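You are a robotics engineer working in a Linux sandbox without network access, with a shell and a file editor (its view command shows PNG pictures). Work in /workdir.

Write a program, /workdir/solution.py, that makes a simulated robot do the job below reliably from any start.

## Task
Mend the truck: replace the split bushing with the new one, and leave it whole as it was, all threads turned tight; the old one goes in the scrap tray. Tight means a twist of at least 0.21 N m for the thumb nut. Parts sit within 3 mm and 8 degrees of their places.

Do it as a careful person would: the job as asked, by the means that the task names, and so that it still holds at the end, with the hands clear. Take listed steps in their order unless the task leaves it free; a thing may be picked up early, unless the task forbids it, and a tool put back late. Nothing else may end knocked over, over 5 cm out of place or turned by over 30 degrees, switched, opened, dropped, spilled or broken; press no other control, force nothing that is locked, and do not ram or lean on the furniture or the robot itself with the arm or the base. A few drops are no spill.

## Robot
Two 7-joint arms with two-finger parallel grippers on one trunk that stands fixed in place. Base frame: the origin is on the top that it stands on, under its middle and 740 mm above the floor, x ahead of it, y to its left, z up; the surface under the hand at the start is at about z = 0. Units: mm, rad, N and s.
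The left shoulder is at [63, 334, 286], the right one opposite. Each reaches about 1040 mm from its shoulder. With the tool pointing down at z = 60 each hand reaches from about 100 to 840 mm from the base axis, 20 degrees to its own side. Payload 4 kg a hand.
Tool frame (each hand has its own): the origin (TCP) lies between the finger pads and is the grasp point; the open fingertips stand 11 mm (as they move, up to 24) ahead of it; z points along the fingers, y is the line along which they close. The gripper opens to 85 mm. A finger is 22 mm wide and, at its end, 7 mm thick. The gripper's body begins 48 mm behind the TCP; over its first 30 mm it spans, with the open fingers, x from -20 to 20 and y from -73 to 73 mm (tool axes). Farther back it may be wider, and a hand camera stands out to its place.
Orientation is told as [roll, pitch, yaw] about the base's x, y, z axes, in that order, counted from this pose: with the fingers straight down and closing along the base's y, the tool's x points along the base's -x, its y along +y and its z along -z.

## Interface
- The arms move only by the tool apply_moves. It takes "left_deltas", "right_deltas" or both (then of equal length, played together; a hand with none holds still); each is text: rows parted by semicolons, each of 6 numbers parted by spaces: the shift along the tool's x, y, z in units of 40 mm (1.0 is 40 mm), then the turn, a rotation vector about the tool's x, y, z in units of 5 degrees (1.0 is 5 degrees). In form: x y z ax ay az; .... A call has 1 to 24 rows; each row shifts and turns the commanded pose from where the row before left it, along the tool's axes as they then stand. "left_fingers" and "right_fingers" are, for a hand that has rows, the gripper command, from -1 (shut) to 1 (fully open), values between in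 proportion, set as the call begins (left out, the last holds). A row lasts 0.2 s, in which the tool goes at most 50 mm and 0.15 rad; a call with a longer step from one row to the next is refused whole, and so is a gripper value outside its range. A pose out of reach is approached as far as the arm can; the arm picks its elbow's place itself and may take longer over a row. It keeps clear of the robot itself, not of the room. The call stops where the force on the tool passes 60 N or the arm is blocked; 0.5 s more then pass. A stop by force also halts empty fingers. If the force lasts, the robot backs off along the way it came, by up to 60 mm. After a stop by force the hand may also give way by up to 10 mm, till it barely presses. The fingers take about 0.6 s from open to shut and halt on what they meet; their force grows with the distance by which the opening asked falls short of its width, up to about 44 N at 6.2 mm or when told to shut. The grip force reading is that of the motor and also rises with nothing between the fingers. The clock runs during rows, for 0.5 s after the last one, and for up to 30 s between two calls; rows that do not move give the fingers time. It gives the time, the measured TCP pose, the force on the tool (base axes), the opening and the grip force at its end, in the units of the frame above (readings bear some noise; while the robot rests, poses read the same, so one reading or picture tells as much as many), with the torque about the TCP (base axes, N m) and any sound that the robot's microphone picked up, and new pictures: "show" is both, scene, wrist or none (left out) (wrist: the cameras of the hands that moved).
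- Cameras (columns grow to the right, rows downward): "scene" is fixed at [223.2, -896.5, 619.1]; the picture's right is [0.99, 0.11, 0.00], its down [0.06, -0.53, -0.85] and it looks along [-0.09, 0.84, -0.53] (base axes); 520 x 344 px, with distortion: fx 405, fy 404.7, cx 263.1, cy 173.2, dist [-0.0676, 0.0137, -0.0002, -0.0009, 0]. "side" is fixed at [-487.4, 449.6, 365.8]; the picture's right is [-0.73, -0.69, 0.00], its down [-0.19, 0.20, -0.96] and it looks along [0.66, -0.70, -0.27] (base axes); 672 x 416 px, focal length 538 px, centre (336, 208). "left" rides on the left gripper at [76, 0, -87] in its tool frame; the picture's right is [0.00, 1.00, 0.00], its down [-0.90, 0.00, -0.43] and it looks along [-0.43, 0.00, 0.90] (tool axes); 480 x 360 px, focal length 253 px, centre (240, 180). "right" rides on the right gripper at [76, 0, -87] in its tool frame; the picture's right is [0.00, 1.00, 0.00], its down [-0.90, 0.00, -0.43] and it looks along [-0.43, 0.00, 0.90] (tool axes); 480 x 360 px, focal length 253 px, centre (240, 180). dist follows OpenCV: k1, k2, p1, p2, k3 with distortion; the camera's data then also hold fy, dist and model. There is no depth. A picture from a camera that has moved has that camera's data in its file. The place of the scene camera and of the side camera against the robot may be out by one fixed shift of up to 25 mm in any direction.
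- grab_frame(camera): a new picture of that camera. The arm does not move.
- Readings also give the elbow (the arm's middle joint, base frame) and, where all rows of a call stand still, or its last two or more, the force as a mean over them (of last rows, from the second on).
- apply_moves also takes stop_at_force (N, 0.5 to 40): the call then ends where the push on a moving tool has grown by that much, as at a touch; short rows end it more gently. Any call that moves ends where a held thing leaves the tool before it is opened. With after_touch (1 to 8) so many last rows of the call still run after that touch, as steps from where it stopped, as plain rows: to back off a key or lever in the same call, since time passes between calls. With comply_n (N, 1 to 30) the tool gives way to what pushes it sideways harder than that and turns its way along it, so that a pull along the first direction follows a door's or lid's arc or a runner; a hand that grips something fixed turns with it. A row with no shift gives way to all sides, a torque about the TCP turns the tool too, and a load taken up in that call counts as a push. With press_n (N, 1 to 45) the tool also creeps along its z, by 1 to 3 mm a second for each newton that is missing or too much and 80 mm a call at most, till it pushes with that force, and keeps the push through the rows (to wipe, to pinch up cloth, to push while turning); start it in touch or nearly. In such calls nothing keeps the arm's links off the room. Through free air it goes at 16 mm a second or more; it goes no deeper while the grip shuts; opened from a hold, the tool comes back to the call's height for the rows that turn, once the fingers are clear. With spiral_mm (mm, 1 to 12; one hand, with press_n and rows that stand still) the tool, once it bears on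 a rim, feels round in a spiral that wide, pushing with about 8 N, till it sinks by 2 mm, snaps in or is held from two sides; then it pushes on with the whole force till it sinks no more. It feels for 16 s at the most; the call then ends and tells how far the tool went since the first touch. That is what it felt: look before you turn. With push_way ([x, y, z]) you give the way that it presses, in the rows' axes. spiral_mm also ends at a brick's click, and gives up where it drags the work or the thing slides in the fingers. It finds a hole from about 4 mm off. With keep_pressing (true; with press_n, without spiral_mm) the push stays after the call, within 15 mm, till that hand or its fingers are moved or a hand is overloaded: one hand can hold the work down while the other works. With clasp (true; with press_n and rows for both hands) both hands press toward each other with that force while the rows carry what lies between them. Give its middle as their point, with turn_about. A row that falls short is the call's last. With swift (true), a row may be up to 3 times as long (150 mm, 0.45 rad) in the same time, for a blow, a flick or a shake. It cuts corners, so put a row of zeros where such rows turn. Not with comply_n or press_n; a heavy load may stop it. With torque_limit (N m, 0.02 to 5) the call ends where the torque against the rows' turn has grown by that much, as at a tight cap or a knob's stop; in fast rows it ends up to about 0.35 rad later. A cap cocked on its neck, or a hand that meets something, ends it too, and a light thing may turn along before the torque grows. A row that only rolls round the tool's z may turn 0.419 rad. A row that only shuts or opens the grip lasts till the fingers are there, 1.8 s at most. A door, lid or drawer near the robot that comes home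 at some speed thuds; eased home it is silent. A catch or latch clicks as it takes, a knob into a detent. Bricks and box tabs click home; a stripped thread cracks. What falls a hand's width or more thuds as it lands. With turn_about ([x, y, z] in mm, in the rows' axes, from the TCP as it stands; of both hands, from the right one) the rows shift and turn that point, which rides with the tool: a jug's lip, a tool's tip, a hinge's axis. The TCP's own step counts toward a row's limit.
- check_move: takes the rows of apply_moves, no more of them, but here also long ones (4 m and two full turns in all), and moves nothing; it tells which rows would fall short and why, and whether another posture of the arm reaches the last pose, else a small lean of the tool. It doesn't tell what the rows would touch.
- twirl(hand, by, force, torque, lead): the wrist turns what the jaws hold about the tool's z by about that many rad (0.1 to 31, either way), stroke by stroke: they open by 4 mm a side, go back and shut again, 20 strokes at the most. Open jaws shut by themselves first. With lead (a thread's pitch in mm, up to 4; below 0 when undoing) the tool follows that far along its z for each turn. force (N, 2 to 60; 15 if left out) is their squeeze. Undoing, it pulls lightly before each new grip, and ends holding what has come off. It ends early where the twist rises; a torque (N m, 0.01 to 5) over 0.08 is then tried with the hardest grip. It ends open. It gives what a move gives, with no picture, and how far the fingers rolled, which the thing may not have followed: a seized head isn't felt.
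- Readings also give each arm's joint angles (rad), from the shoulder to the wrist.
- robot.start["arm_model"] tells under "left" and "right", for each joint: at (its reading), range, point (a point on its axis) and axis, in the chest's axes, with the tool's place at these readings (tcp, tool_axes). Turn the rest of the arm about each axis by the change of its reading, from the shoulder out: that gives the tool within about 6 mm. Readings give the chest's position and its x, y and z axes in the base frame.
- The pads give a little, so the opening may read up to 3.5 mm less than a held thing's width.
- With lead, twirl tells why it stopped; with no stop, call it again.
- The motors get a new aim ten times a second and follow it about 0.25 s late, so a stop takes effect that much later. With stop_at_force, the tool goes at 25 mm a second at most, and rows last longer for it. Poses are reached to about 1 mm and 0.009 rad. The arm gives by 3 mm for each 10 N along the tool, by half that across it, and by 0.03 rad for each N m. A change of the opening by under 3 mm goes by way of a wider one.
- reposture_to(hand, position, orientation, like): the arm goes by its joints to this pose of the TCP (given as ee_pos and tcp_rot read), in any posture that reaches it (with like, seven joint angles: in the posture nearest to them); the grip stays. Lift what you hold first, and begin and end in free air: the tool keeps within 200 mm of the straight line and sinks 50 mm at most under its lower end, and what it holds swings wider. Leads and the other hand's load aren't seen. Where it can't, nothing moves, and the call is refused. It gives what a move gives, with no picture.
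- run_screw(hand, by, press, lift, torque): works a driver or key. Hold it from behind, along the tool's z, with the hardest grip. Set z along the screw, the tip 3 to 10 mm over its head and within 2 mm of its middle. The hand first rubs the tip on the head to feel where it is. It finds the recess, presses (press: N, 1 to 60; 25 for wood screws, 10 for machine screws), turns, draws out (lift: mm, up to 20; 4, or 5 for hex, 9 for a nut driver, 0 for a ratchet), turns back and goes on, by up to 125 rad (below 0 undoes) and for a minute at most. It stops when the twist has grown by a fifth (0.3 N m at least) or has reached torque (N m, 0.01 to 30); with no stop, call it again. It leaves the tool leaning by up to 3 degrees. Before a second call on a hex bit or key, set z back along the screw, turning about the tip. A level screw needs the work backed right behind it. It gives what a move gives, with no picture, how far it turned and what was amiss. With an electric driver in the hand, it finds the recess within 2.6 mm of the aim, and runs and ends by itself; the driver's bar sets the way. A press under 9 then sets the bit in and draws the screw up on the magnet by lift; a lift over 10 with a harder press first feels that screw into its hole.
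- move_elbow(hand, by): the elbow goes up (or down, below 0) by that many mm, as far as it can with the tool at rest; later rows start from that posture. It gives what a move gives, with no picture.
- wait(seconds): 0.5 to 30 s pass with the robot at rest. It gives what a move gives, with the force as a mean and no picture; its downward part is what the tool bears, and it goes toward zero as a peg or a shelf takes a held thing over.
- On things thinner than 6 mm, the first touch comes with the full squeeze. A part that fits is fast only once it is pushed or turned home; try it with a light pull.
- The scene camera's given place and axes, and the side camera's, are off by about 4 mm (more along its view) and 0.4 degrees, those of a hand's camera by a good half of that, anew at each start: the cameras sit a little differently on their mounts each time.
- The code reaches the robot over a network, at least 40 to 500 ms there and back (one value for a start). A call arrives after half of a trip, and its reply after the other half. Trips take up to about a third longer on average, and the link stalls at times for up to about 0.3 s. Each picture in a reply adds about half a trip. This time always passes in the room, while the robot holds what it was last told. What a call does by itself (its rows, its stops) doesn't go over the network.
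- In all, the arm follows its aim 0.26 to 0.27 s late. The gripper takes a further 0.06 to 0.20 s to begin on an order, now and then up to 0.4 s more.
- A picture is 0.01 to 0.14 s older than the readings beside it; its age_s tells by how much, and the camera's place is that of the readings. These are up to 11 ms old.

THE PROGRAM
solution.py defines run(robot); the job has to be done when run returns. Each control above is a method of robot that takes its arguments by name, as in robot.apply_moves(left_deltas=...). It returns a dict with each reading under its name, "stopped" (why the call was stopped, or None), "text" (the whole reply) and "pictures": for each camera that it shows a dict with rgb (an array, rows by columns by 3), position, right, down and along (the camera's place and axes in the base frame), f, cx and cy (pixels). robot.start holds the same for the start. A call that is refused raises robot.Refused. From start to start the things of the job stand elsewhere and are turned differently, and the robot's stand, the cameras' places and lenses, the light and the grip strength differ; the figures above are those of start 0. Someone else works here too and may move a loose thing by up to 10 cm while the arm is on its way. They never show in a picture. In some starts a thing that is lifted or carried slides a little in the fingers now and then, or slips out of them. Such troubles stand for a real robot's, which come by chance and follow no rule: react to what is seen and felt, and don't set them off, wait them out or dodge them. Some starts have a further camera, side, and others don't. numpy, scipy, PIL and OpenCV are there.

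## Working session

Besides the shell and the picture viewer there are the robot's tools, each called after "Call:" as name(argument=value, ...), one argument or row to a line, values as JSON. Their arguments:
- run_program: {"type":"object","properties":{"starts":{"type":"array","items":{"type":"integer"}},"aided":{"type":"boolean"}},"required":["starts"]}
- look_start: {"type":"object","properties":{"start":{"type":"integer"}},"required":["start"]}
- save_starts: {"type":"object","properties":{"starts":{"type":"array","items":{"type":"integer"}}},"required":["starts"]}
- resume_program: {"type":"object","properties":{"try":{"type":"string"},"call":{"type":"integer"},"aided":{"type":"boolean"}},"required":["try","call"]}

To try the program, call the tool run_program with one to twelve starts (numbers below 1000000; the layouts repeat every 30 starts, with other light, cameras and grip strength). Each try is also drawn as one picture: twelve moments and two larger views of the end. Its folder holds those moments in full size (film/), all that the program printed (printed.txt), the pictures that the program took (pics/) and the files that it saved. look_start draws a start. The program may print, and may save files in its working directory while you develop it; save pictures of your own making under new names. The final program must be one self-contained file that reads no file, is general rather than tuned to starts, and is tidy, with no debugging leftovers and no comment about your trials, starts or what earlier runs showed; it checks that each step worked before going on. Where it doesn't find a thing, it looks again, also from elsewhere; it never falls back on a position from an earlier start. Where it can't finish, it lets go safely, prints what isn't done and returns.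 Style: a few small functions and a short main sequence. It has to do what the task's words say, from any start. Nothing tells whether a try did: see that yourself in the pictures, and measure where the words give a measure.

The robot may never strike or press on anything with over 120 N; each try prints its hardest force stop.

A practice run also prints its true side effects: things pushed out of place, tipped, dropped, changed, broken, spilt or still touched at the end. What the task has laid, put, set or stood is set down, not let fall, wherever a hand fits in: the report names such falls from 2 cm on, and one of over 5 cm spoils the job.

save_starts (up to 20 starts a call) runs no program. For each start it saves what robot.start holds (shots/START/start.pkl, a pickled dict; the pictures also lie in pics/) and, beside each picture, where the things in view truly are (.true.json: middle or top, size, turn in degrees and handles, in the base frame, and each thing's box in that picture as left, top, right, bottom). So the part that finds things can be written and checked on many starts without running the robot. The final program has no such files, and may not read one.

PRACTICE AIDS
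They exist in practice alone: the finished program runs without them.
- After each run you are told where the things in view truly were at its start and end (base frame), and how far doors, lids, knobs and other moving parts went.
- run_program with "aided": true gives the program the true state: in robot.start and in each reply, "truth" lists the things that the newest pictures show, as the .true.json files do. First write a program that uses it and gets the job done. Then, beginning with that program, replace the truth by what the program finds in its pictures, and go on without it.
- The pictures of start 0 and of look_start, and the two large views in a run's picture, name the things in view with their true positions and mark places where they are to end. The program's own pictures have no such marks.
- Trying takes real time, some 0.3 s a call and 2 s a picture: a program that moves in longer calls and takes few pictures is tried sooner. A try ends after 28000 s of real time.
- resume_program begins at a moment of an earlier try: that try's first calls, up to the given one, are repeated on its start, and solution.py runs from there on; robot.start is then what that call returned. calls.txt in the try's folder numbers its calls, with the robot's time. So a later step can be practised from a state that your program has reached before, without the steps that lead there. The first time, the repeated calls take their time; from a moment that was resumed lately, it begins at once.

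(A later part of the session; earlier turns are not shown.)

```bash
cd /workdir; d=$(ls -d runs/* | tail -1); cut -c1-420 $d/printed.txt | sed 's/ q \[[^]]*\]//; s/the force on the tool changed.*got/force/; s/; the commanded pose is now the measured one//' | grep -v ' go  \| settle ' | head -75; ls $d/pics/*.png | xargs -n1 basename | tr '\n' ' '
```

```text
 199.6 grip   r at [ 345.8 -431.3   65.8] err [ 0.   0.  -0.1] yaw 45.1 F [-0.04 -0.22  0.28] T [0.   0.01 0.02] w 38.5 
      TRUE wheel hanger ([430.0, -696.0, 28.0], -44.0, 25, [-19.0, 76.0])
 212.4 grip   r at [ 452.7 -673.8   42.8] err [ 0.48 -0.45  0.77] yaw 45.6 F [-0.04 -0.17  0.41] T [0.27 0.33 0.01] w 23.5 
      TRUE wheel hanger ([431.0, -696.0, 28.0], -45.0, 25, [-19.0, 76.0])
      TRUE wheel hanger ([431.0, -696.0, 58.0], -44.0, 25, [10.0, 105.0])
      TRUE wheel hanger ([428.0, -699.0, 151.0], -45.0, 0, [118.0, 184.0])
      TRUE wheel hanger ([363.0, -415.0, 136.0], -45.0, 0, [103.0, 170.0])
 221.0 down   r at [ 384.8 -388.1  106.8] err [ 0.04 -0.82  7.02] yaw 45.1 F [ 0.7 -0.2 -3. ] T [ 0.03 -0.01  0.03] w 23.5 ["stopped in row 6 (right hand): force"]
      TRUE wheel hanger ([360.0, -413.0, 107.0], -45.0, 0, [74.0, 140.0])
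 221.9 nudge  r at [ 384.8 -388.1  106.8] err [0.  0.  0.7] yaw 45.1 F [-1.  -0.4 -2.9] T [ 0.   -0.09  0.  ] w 23.5 
 223.1        r at [ 384.8 -388.1  106.8] err [0.  0.  0.7] yaw 45.1 F [ 0.16  0.21 -3.23] T [ 0.05 -0.01  0.  ] w 23.5 
      TRUE wheel hanger ([360.0, -413.0, 107.0], -45.0, 0, [74.0, 140.0])
 224.0 nudge  r at [ 384.8 -388.1  106.6] err [0.  0.  1.2] yaw 45.0 F [-0.3  0.4  0.1] T [-0.04  0.04 -0.01] w 23.5 
 225.2        r at [ 384.8 -388.1  106.6] err [0.  0.  1.2] yaw 45.0 F [ 0.05  0.24 -0.7 ] T [-0.08  0.03 -0.01] w 23.5 
      TRUE wheel hanger ([360.0, -413.0, 107.0], -45.0, 0, [74.0, 140.0])
 226.0 nudge  r at [ 384.9 -388.   106.3] err [0.1 0.1 1.6] yaw 45.0 F [0.  0.2 2.3] T [-0.19  0.14 -0.01] w 23.5 
 227.3        r at [ 384.9 -388.   106.3] err [0.1 0.1 1.6] yaw 45.0 F [0.02 0.76 2.46] T [-0.19  0.16  0.02] w 23.5 
      TRUE wheel hanger ([360.0, -413.0, 107.0], -45.0, 0, [73.0, 140.0])
 228.1 nudge  r at [ 384.9 -388.   106.3] err [0.1 0.1 2.3] yaw 45.0 F [0.8 0.3 2.7] T [-0.21  0.15 -0.04] w 23.5 
 229.3        r at [ 384.8 -388.   106.3] err [0.  0.1 2.3] yaw 45.0 F [0.29 0.23 2.35] T [-0.22  0.16  0.03] w 23.5 
      TRUE wheel hanger ([360.0, -413.0, 107.0], -45.0, 0, [73.0, 140.0])
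 235.5 spiral r at [ 386.  -391.2   76.7] err [  1.2  -3.1 -27.3] yaw 46.0 F [ 0.52  0.41 -1.39] T [ 0.03 -0.16 -0.1 ] w 23.5 ['the right tool went since the first touch: [1.1, -3.0, -29.6]', 'stopped in row 3 (right hand): it sank and bears again, or is held from two sides']
      TRUE wheel hanger ([362.0, -416.0, 72.0], -44.0, 8, [33.0, 111.0])
 236.8        r at [ 386.  -391.2   76.7] err [0. 0. 0.] yaw 46.2 F [ 0.09  0.29 -3.6 ] T [ 0.04 -0.13 -0.12] w 23.5 
 238.3 grip   r at [ 386.  -391.1   76.7] err [0.  0.1 0. ] yaw 46.2 F [-0.15  0.09 -0.33] T [ 0.01  0.02 -0.01] w 36.0 
      TRUE wheel hanger ([362.0, -416.0, 72.0], -44.0, 8, [33.0, 111.0])
      TRUE wheel hanger ([362.0, -416.0, 72.0], -44.0, 8, [33.0, 111.0])
 246.4 grip   r at [ 320.5 -599.    24.8] err [0.1 0.2 0.1] yaw 45.3 F [-0.12  0.   -0.03] T [-0.01 -0.01 -0.05] w 24.3 
 252.1        r at [ 346.4 -431.3  122.4] err [-0.56 -0.24 -0.46] yaw 45.3 F [-0.08  0.19  0.3 ] T [ 0.02 -0.02  0.  ] w 24.3 
      TRUE cone bushing ([347.0, -431.0, 104.0], -44.0, 1, [98.0, 110.0])
 254.3 down   r at [ 346.9 -430.9  118.1] err [-0.06  0.16  3.24] yaw 45.3 F [ 0.1 -1.2  0.9] T [0.02 0.01 0.02] w 24.3 ["stopped in row 8 (right hand): force"]
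      TRUE cone bushing ([347.0, -431.0, 99.0], -44.0, 1, [93.0, 106.0])
 274.9 spiral r at [ 346.3 -430.9   88.6] err [ -0.6   0.  -29.5] yaw 46.0 F [0.06 0.37 3.81] T [0.   0.01 0.  ] w 24.3 ['the right tool went since the first touch: [-0.7, 0.4, -0.7]']
      TRUE cone bushing ([347.0, -431.0, 70.0], -43.0, 4, [63.0, 76.0])
 276.1 grip   r at [ 345.6 -430.2   87.2] err [-0.7  0.7 -1.4] yaw 46.0 F [-0.09 -0.61  0.84] T [0.   0.01 0.  ] w 41.4 
      TRUE cone bushing ([346.0, -431.0, 69.0], -43.0, 5, [62.0, 76.0])
 284.2 grip   r at [ 270.4 -569.4   23.7] err [-0.2  0.9 -1. ] yaw 45.2 F [ 0.33 -0.55  1.97] T [-0.01 -0.05  0.  ] w 26.7 
 293.7        r at [ 346.  -432.3  123. ] err [ 0.4  -0.12 -1.86] yaw 45.1 F [ 0.07  0.02 -0.16] T [-0.03  0.02  0.  ] w 26.7 
      TRUE thick washer ([346.0, -433.0, 102.0], -44.0, 0, [99.0, 106.0])
 296.0 down   r at [ 346.7 -431.1  116.8] err [ 1.1   1.08 -0.06] yaw 45.1 F [0.9 0.  0.3] T [ 0.03 -0.01 -0.02] w 26.7 ["stopped in row 8 (right hand): force"]
      TRUE thick washer ([346.0, -432.0, 96.0], -44.0, 0, [93.0, 99.0])
 305.8 spiral r at [ 346.6 -430.3   99.3] err [ -0.1   0.8 -17.5] yaw 44.9 F [1.39 1.44 3.06] T [ 0.01  0.03 -0.04] w 26.7 ['the right tool went since the first touch: [-0.1, 1.2, -0.7]', 'stopped in row 3 (right hand): it sank and bears again, or is held from two sides']
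      TRUE thick washer ([346.0, -431.0, 79.0], -44.0, 4, [75.0, 83.0])
 307.1 grip   r at [ 346.6 -430.3   99.3] err [0. 0. 0.] yaw 44.9 F [-0.05 -0.26  0.15] T [ 0.01  0.03 -0.03] w 41.5 
      TRUE thick washer ([346.0, -431.0, 78.0], -44.0, 5, [74.0, 83.0])
 316.6 grip   r at [ 299.  -529.1   31.3] err [-0.3  0.8  0. ] yaw 45.0 F [-0.04 -0.07  0.52] T [ 0.   -0.03  0.03] w 29.7 
 325.7        r at [ 346.6 -431.7  129.2] err [-0.12  0.32  0.46] yaw 45.0 F [ 0.26  0.03 -0.49] T [-0.04  0.02  0.01] w 29.7 
      TRUE thumb nut ([346.0, -432.0, 106.0], 169.0, 1, [98.0, 114.0])
 328.0 down   r at [ 346.8 -431.6  120.8] err [0.08 0.42 0.06] yaw 45.0 F [-0.6  0.9  0.5] T [-0.02  0.02 -0.02] w 29.7 
      TRUE thumb nut ([347.0, -432.0, 98.0], 169.0, 1, [89.0, 106.0])
 345.4 spiral r at [ 347.5 -431.5  119. ] err [ 0.78  0.52 -1.74] yaw 45.4 F [-0.69 -0.38  4.32] T [0.01 0.15 0.02] w 29.7 ['the right tool went since the first touch: [0.8, -0.2, -0.2]']
      TRUE thumb nut ([347.0, -431.0, 96.0], 169.0, 1, [88.0, 104.0])
 346.9 grip   r at [ 347.3 -431.6  118.9] err [-0.2 -0.1 -0.1] yaw 45.5 F [-0.06 -0.06  0.11] T [ 0.01 -0.02  0.  ] w 39.8 
 352.7 roll   r at [ 351.1 -432.1  117.9] err [ 4.7 -0.8 -1. ] yaw -62.8 F [ 0.  -0.4  0.2] T [0.01 0.01 0.03] w 39.8 
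 354.0 grip   r at [ 348.1 -433.7  118.2] err [ 1.7 -2.4 -0.7] yaw -62.8 F [-3.83 -1.9   1.14] T [-0.08  0.12  0.04] w 30.0 
 354.8 nudge  r at [ 348.1 -433.7  118.2] err [ 1.7  -2.4   0.35] yaw -62.8 F [-5.8 -3.2  3.5] T [-0.05  0.14  0.01] w 30.0 
 358.5 roll   r at [ 348.4 -429.7  116.8] err [ 2.    1.6  -1.05] yaw 45.0 F [-6.5  3.2  1.8] T [ 0.04  0.01 -0.01] w 30.0 
      TRUE thumb nut ([346.0, -431.0, 95.0], -83.0, 0, [87.0, 103.0])
 360.5 grip   r at [ 348.3 -429.7  116.8] err [ 1.9   1.6  -1.05] yaw 45.0 F [ 0.03 -0.2   0.12] T [-0.01 -0.02  0.03] w 39.3 
 364.8 roll   r at [ 351.5 -432.   116.5] err [ 5.1  -0.7  -1.35] yaw -62.6 F [ 0.1 -0.5  1. ] T [-0.02  0.   -0.03] w 39.3 
 365.8 grip   r at [ 347.6 -433.2  116.4] err [ 1.2  -1.9  -1.45] yaw -62.8 F [-4.58 -2.88  1.17] T [-0.11  0.18 -0.01] w 29.1 
 366.6 nudge  r at [ 347.6 -433.2  116.4] err [ 1.2 -1.9 -0.4] yaw -62.8 F [-5.8 -3.5  0.9] T [-0.06  0.15  0.03] w 29.1 
 371.4 roll   r at [ 347.7 -430.1  115.5] err [ 1.3  1.2 -1.3] yaw 45.1 F [-8.   3.9  2.6] T [ 0.14  0.06 -0.01] w 28.2 
      TRUE thumb nut ([346.0, -431.0, 94.0], 45.0, 0, [86.0, 102.0])
 373.4 grip   r at [ 347.6 -430.   115.5] err [ 1.2  1.3 -1.3] yaw 45.1 F [-0.12 -0.03  0.14] T [ 0.01  0.   -0.01] w 40.7 
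 377.4 roll   r at [ 351.1 -431.8  116. ] err [ 4.7 -0.5 -0.8] yaw -62.7 F [-0.5 -0.5 -0.6] T [ 0.03 -0.02  0.01] w 40.7 
 378.6 grip   r at [ 347.5 -433.3  115.6] err [ 1.1 -2.  -1.2] yaw -62.9 F [-4.01 -2.34  1.1 ] T [-0.07  0.13 -0.01] w 28.4 
 379.4 nudge  r at [ 347.5 -433.3  115.6] err [ 1.1  -2.   -0.15] yaw -62.9 F [-6.  -3.8  4. ] T [-0.06  0.11 -0.03] w 28.4 
 383.2 roll   r at [ 348.1 -430.   114.6] err [ 1.7   1.3  -1.15] yaw 45.4 F [-6.9  3.5  2.6] T [ 0.04  0.11 -0.01] w 28.4 
      TRUE thumb nut ([346.0, -431.0, 93.0], 153.0, 0, [85.0, 101.0])
 384.7 grip   r at [ 348.1 -430.   114.5] err [ 1.7   1.3  -1.25] yaw 45.3 F [-0.35  0.26 -0.11] T [0.01 0.01 0.  ] w 40.0 
 388.2 roll   r at [ 351.7 -432.5  115.4] err [ 5.3  -1.2  -0.35] yaw -62.6 F [-0.8  0.  -0.3] T [-0.01 -0.05  0.01] w 40.0 
 389.5 grip   r at [ 347.9 -434.4  115. ] err [ 1.5  -3.1  -0.75] yaw -62.7 F [-5.16 -2.36  1.24] T [-0.06  0.19  0.02] w 28.4 
 390.3 nudge  r at [ 347.9 -434.4  115. ] err [ 1.5 -3.1  0.3] yaw -62.7 F [-7.5 -3.5  5. ] T [-0.04  0.19  0.03] w 28.4 
 394.4 roll   r at [ 348.5 -429.4  113.1] err [ 2.1  1.9 -1.6] yaw 45.4 F [-5.7  4.1 -0.1] T [ 0.06  0.08 -0.02] w 28.4 
136_right.png 145_right.png 146_right.png 149_right.png 158_right.png 162_right.png 165_right.png 168_right.png 173_right.png 178_right.png 180_right.png 185_right.png 193_right.png 198_right.png 200_right.png 207_right.png 215_right.png 
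```

```bash
cd /workdir && ls runs dev && cat dev/base.py && cat dev/e8.py
```

```text
dev:
base.py
e1.py
e2.py
e3.py
e4.py
e5.py
e6.py
e7.py
e8.py
sheet.py
tools.py

runs:
002_start1
004_start6
005_start23
006_start23
007_start23
008_start23
009_start23
010_start23
011_start23
import math, pickle, time
import cv2
import numpy as np
from scipy.spatial.transform import Rotation as Rot
np.set_printoptions(suppress=True, precision=2, linewidth=200)

DOWN = np.diag([-1.0, 1.0, -1.0])
UP = np.array([0.0, 0.0, 1.0])
WRIST = 310.0
STILL = np.zeros(6)
TAU = 2 * math.pi


def turn(v):
    return Rot.from_rotvec(v).as_matrix()


def way(a):
    return np.array([math.cos(a), math.sin(a), 0.0])


def attitude(yaw, lean=0.0):
    return turn(UP * yaw) @ turn([0, lean, 0]) @ DOWN


def split(rot):
    axis = np.cross(-UP, rot[:, 2])
    s = np.linalg.norm(axis)
    tilt = axis / s * math.atan2(s, -rot[2, 2]) if s > 1e-9 else np.zeros(3)
    level = turn(-tilt) @ rot
    return math.atan2(-level[1, 0], -level[0, 0]), tilt


class Trouble(Exception):
    pass


class Arm:
    def __init__(self, robot, side):
        self.robot, self.side = robot, side
        self.shoulder = np.array([60.0, 330.0 if side == "left" else -330.0, 286.0])
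        self.take(robot.start)
        self.aim = (self.pos, self.rot)

    def take(self, reply):
        self.reply = reply
        read = lambda key: np.array(reply[f"{self.side}_{key}"], float)
        self.pos, self.width = read("ee_pos"), float(read("width"))
        self.rot = Rot.from_euler("xyz", read("tcp_rot")).as_matrix() @ DOWN
        self.joints, self.torque = read("joint angles"), read("torque")
        self.force = read("mean force" if f"{self.side}_mean force" in reply else "ft_force")
        self.elbow = read("elbow")
        return reply

    def polar(self, pos, rot):
        w = pos - WRIST * rot[:, 2] - self.shoulder
        bearing = math.atan2(w[1], w[0])
        yaw, tilt = split(rot)
        return np.r_[math.hypot(w[0], w[1]), bearing, w[2], (yaw - bearing) % TAU, tilt]

    def unpolar(self, p):
        rot = turn(p[4:]) @ attitude(p[1] + p[3])
        return self.shoulder + p[0] * way(p[1]) + p[2] * UP + WRIST * rot[:, 2], rot

    def path(self, pos, rot, step=45.0, start=None):
        p0, r0 = start or self.aim
        a, b = self.polar(p0, r0), self.polar(pos, rot)
        if start is None:
            wound = math.pi + self.joints[6] * (1 if self.side == "right" else -1)
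            a[3] += TAU * round((wound - a[3]) / TAU)
        far = max(np.linalg.norm(pos - p0) / step, abs(b[3] + b[1] - a[3] - a[1]) / 0.14)
        n = max(1, math.ceil(far))
        while True:
            poses = [self.unpolar(a + (b - a) * i / n) for i in range(n + 1)]
            rows = [np.r_[r.T @ (q - p), Rot.from_matrix(r.T @ s).as_rotvec()]
                    for (p, r), (q, s) in zip(poses, poses[1:])]
            if all(np.linalg.norm(r[:3]) <= step + 0.01 and np.linalg.norm(r[3:]) < 0.145 for r in rows):
                return rows
            n += 1

    @staticmethod
    def text(rows):
        unit = np.r_[[40.0] * 3, [math.radians(5)] * 3]
        return "; ".join(" ".join(f"{v:.6f}" for v in r / unit) for r in rows)

    def play(self, rows, width=None, tag="", **options):
        options[f"{self.side}_deltas"] = self.text(rows)
        if width is not None:
            options[f"{self.side}_fingers"] = min(width, 85) / 42.5 - 1
        reply = self.take(self.robot.apply_moves(**options))
        pos, rot = self.aim
        for row in rows:
            pos, rot = pos + rot @ row[:3], rot @ turn(row[3:])
        self.fell_short = "approached as far" in reply["text"] or "short" in reply["text"]
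        extra = [l for l in reply["text"].split("\n") if not l.startswith(("left_", "right_", "chest", "time", self.side + " joints allow"))]
        print(f"{reply['time']:6.1f} {tag:6s} {self.side[0]} at {self.pos} err {self.pos - pos} yaw {math.degrees(split(self.rot)[0]):.1f} F {self.force} T {self.torque} w {self.width} q {self.joints}", extra or "")
        if reply["stopped"] or self.fell_short or "press_n" in options or "comply_n" in options:
            pos, rot = self.pos, self.rot
        self.aim = (pos, rot)
        return reply

    def go(self, pos, rot=None, step=45.0, **options):
        pos = np.array(pos, float)
        rot = self.aim[1] if rot is None else rot
        rows = self.path(pos, rot, step)
        for i in range(0, len(rows), 24):
            reply = self.play(rows[i:i + 24], tag="go", **options)
            if reply["stopped"] or self.fell_short:
                break
        if "stop_at_force" not in options and np.linalg.norm(self.pos - pos) > 5:
            raise Trouble("did not arrive")
        return reply

    def nudge(self, shift, n=1, tag="nudge", **options):
        return self.play([np.r_[self.aim[1].T @ np.array(shift, float) / n, 0, 0, 0]] * n, tag=tag, **options)

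    def settle(self, pos, within=0.45, tries=4):
        for i in range(tries):
            miss = pos - self.pos
            if np.linalg.norm(miss[:2]) < within and abs(miss[2]) < 0.7:
                break
            self.nudge(miss * 0.8, tag="settle")

    def fingers(self, width):
        return self.play([STILL], width=width, tag="grip")

    def look(self):
        return self.robot.grab_frame(camera=self.side)


def truth(reply):
    return {t["name"]: t for t in reply.get("truth", [])}


def true(arm, *names):
    for n in names:
        t = truth(arm.reply).get(n)
        print("      TRUE", n, t and (t["centre"], t["yaw"], t["tilt"], t["foot_top_z"]))
def roll(h, angle, rate, extra=(), **kw):
    n = math.ceil(abs(angle) / rate)
    return h.play([np.array([0, 0, 0, 0, 0, angle / n])] * n + list(extra), tag="roll", **kw)

def run(robot):
    h = Arm(robot, "right")
    K = np.array([346.4, -431.3, 0]); U = math.radians(45); u = way(U); v = way(U + math.pi / 2)
    R = attitude(U)
    up = lambda z: z * UP
    h.fingers(38); h.go(K + up(140), R)
    L = math.radians(12.5); P = math.radians(25)
    def grip_pose(axle, yaw, pitch):
        rot = attitude(yaw, L - pitch)
        return axle - rot @ np.array([26.0, 0, 0]) - rot[:, 2] * 4, rot
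    axle = np.array([435.1, -690.9, 32.5])
    p, r = grip_pose(axle, math.radians(45.7), P)
    h.go(p + up(90), r); h.go(p - r[:, 2] * 35, r, show="wrist"); h.settle(p - r[:, 2] * 35)
    h.go(p, r, step=4, stop_at_force=4); true(h, "wheel hanger")
    h.fingers(0); true(h, "wheel hanger")
    h.go(p + up(30), r, step=10); true(h, "wheel hanger")
    p, r = grip_pose(K + 32 * u + up(66.5), U, 0)
    h.go(np.r_[h.pos[:2], 150], r, show="wrist"); true(h, "wheel hanger")
    h.go(p + up(70), r, step=30, show="wrist"); true(h, "wheel hanger")
    h.go(p + up(45) + 4 * v, r)
    h.nudge([0, 0, -10], n=10, stop_at_force=2, tag="down", show="wrist"); true(h, "wheel hanger")
    for i in range(4):
        h.nudge([0, 0, -0.7]); h.play([STILL] * 3); true(h, "wheel hanger")
    h.play([STILL] * 3, press_n=6, spiral_mm=5, tag="spiral", show="wrist"); true(h, "wheel hanger")
    h.play([STILL] * 3)
    h.fingers(36); true(h, "wheel hanger")
    h.go(h.pos - r[:, 2] * 50, r, show="wrist"); true(h, "wheel hanger")
    h.go(K + up(140), R, width=42)
    for name, s, seat in (("cone bushing", np.array([320.4, -599.2, 0.]), 61), ("thick washer", np.array([270.6, -570.3, 0.]), 73), ("thumb nut", np.array([299.3, -529.9, 0.]), 79)):
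        z = 31.3 if name == "thumb nut" else 24.7
        h.go(s + up(140), R); h.go(s + up(50), R, show="wrist"); h.settle(s + up(50)); h.go(s + up(z), R, step=12)
        h.fingers(0)
        h.go(s + up(130), R, show="wrist"); h.go(K + up(130), R); h.go(K + up(z + 98), R); h.settle(K + up(z + 98)); h.play([STILL], show="wrist"); true(h, name)
        h.nudge([0, 0, -8], n=8, stop_at_force=2, tag="down"); true(h, name)
        h.play([STILL] * 3, press_n=5, spiral_mm=4, tag="spiral"); true(h, name)
        if name != "thumb nut":
            h.fingers(42); h.go(K + up(140), R, show="wrist"); true(h, name)
    h.fingers(40)
    h.go(K + up(h.pos[2]), R)
    for i in range(12):
        roll(h, -4.4, [0.2, 0.25, 0.3, 0.41][min(i, 3)])
        h.fingers(0)
        h.nudge([0, 0, -1.05])
        r = roll(h, 4.4, 0.41 if i < 7 else 0.15, torque_limit=0.1); true(h, "thumb nut")
        if r["stopped"]:
            break
        h.fingers(40)
    for i in range(30):
        roll(h, 0.06, 0.06, [STILL] * 2); true(h, "thumb nut")
        if "crack" in h.reply["text"]: break
```

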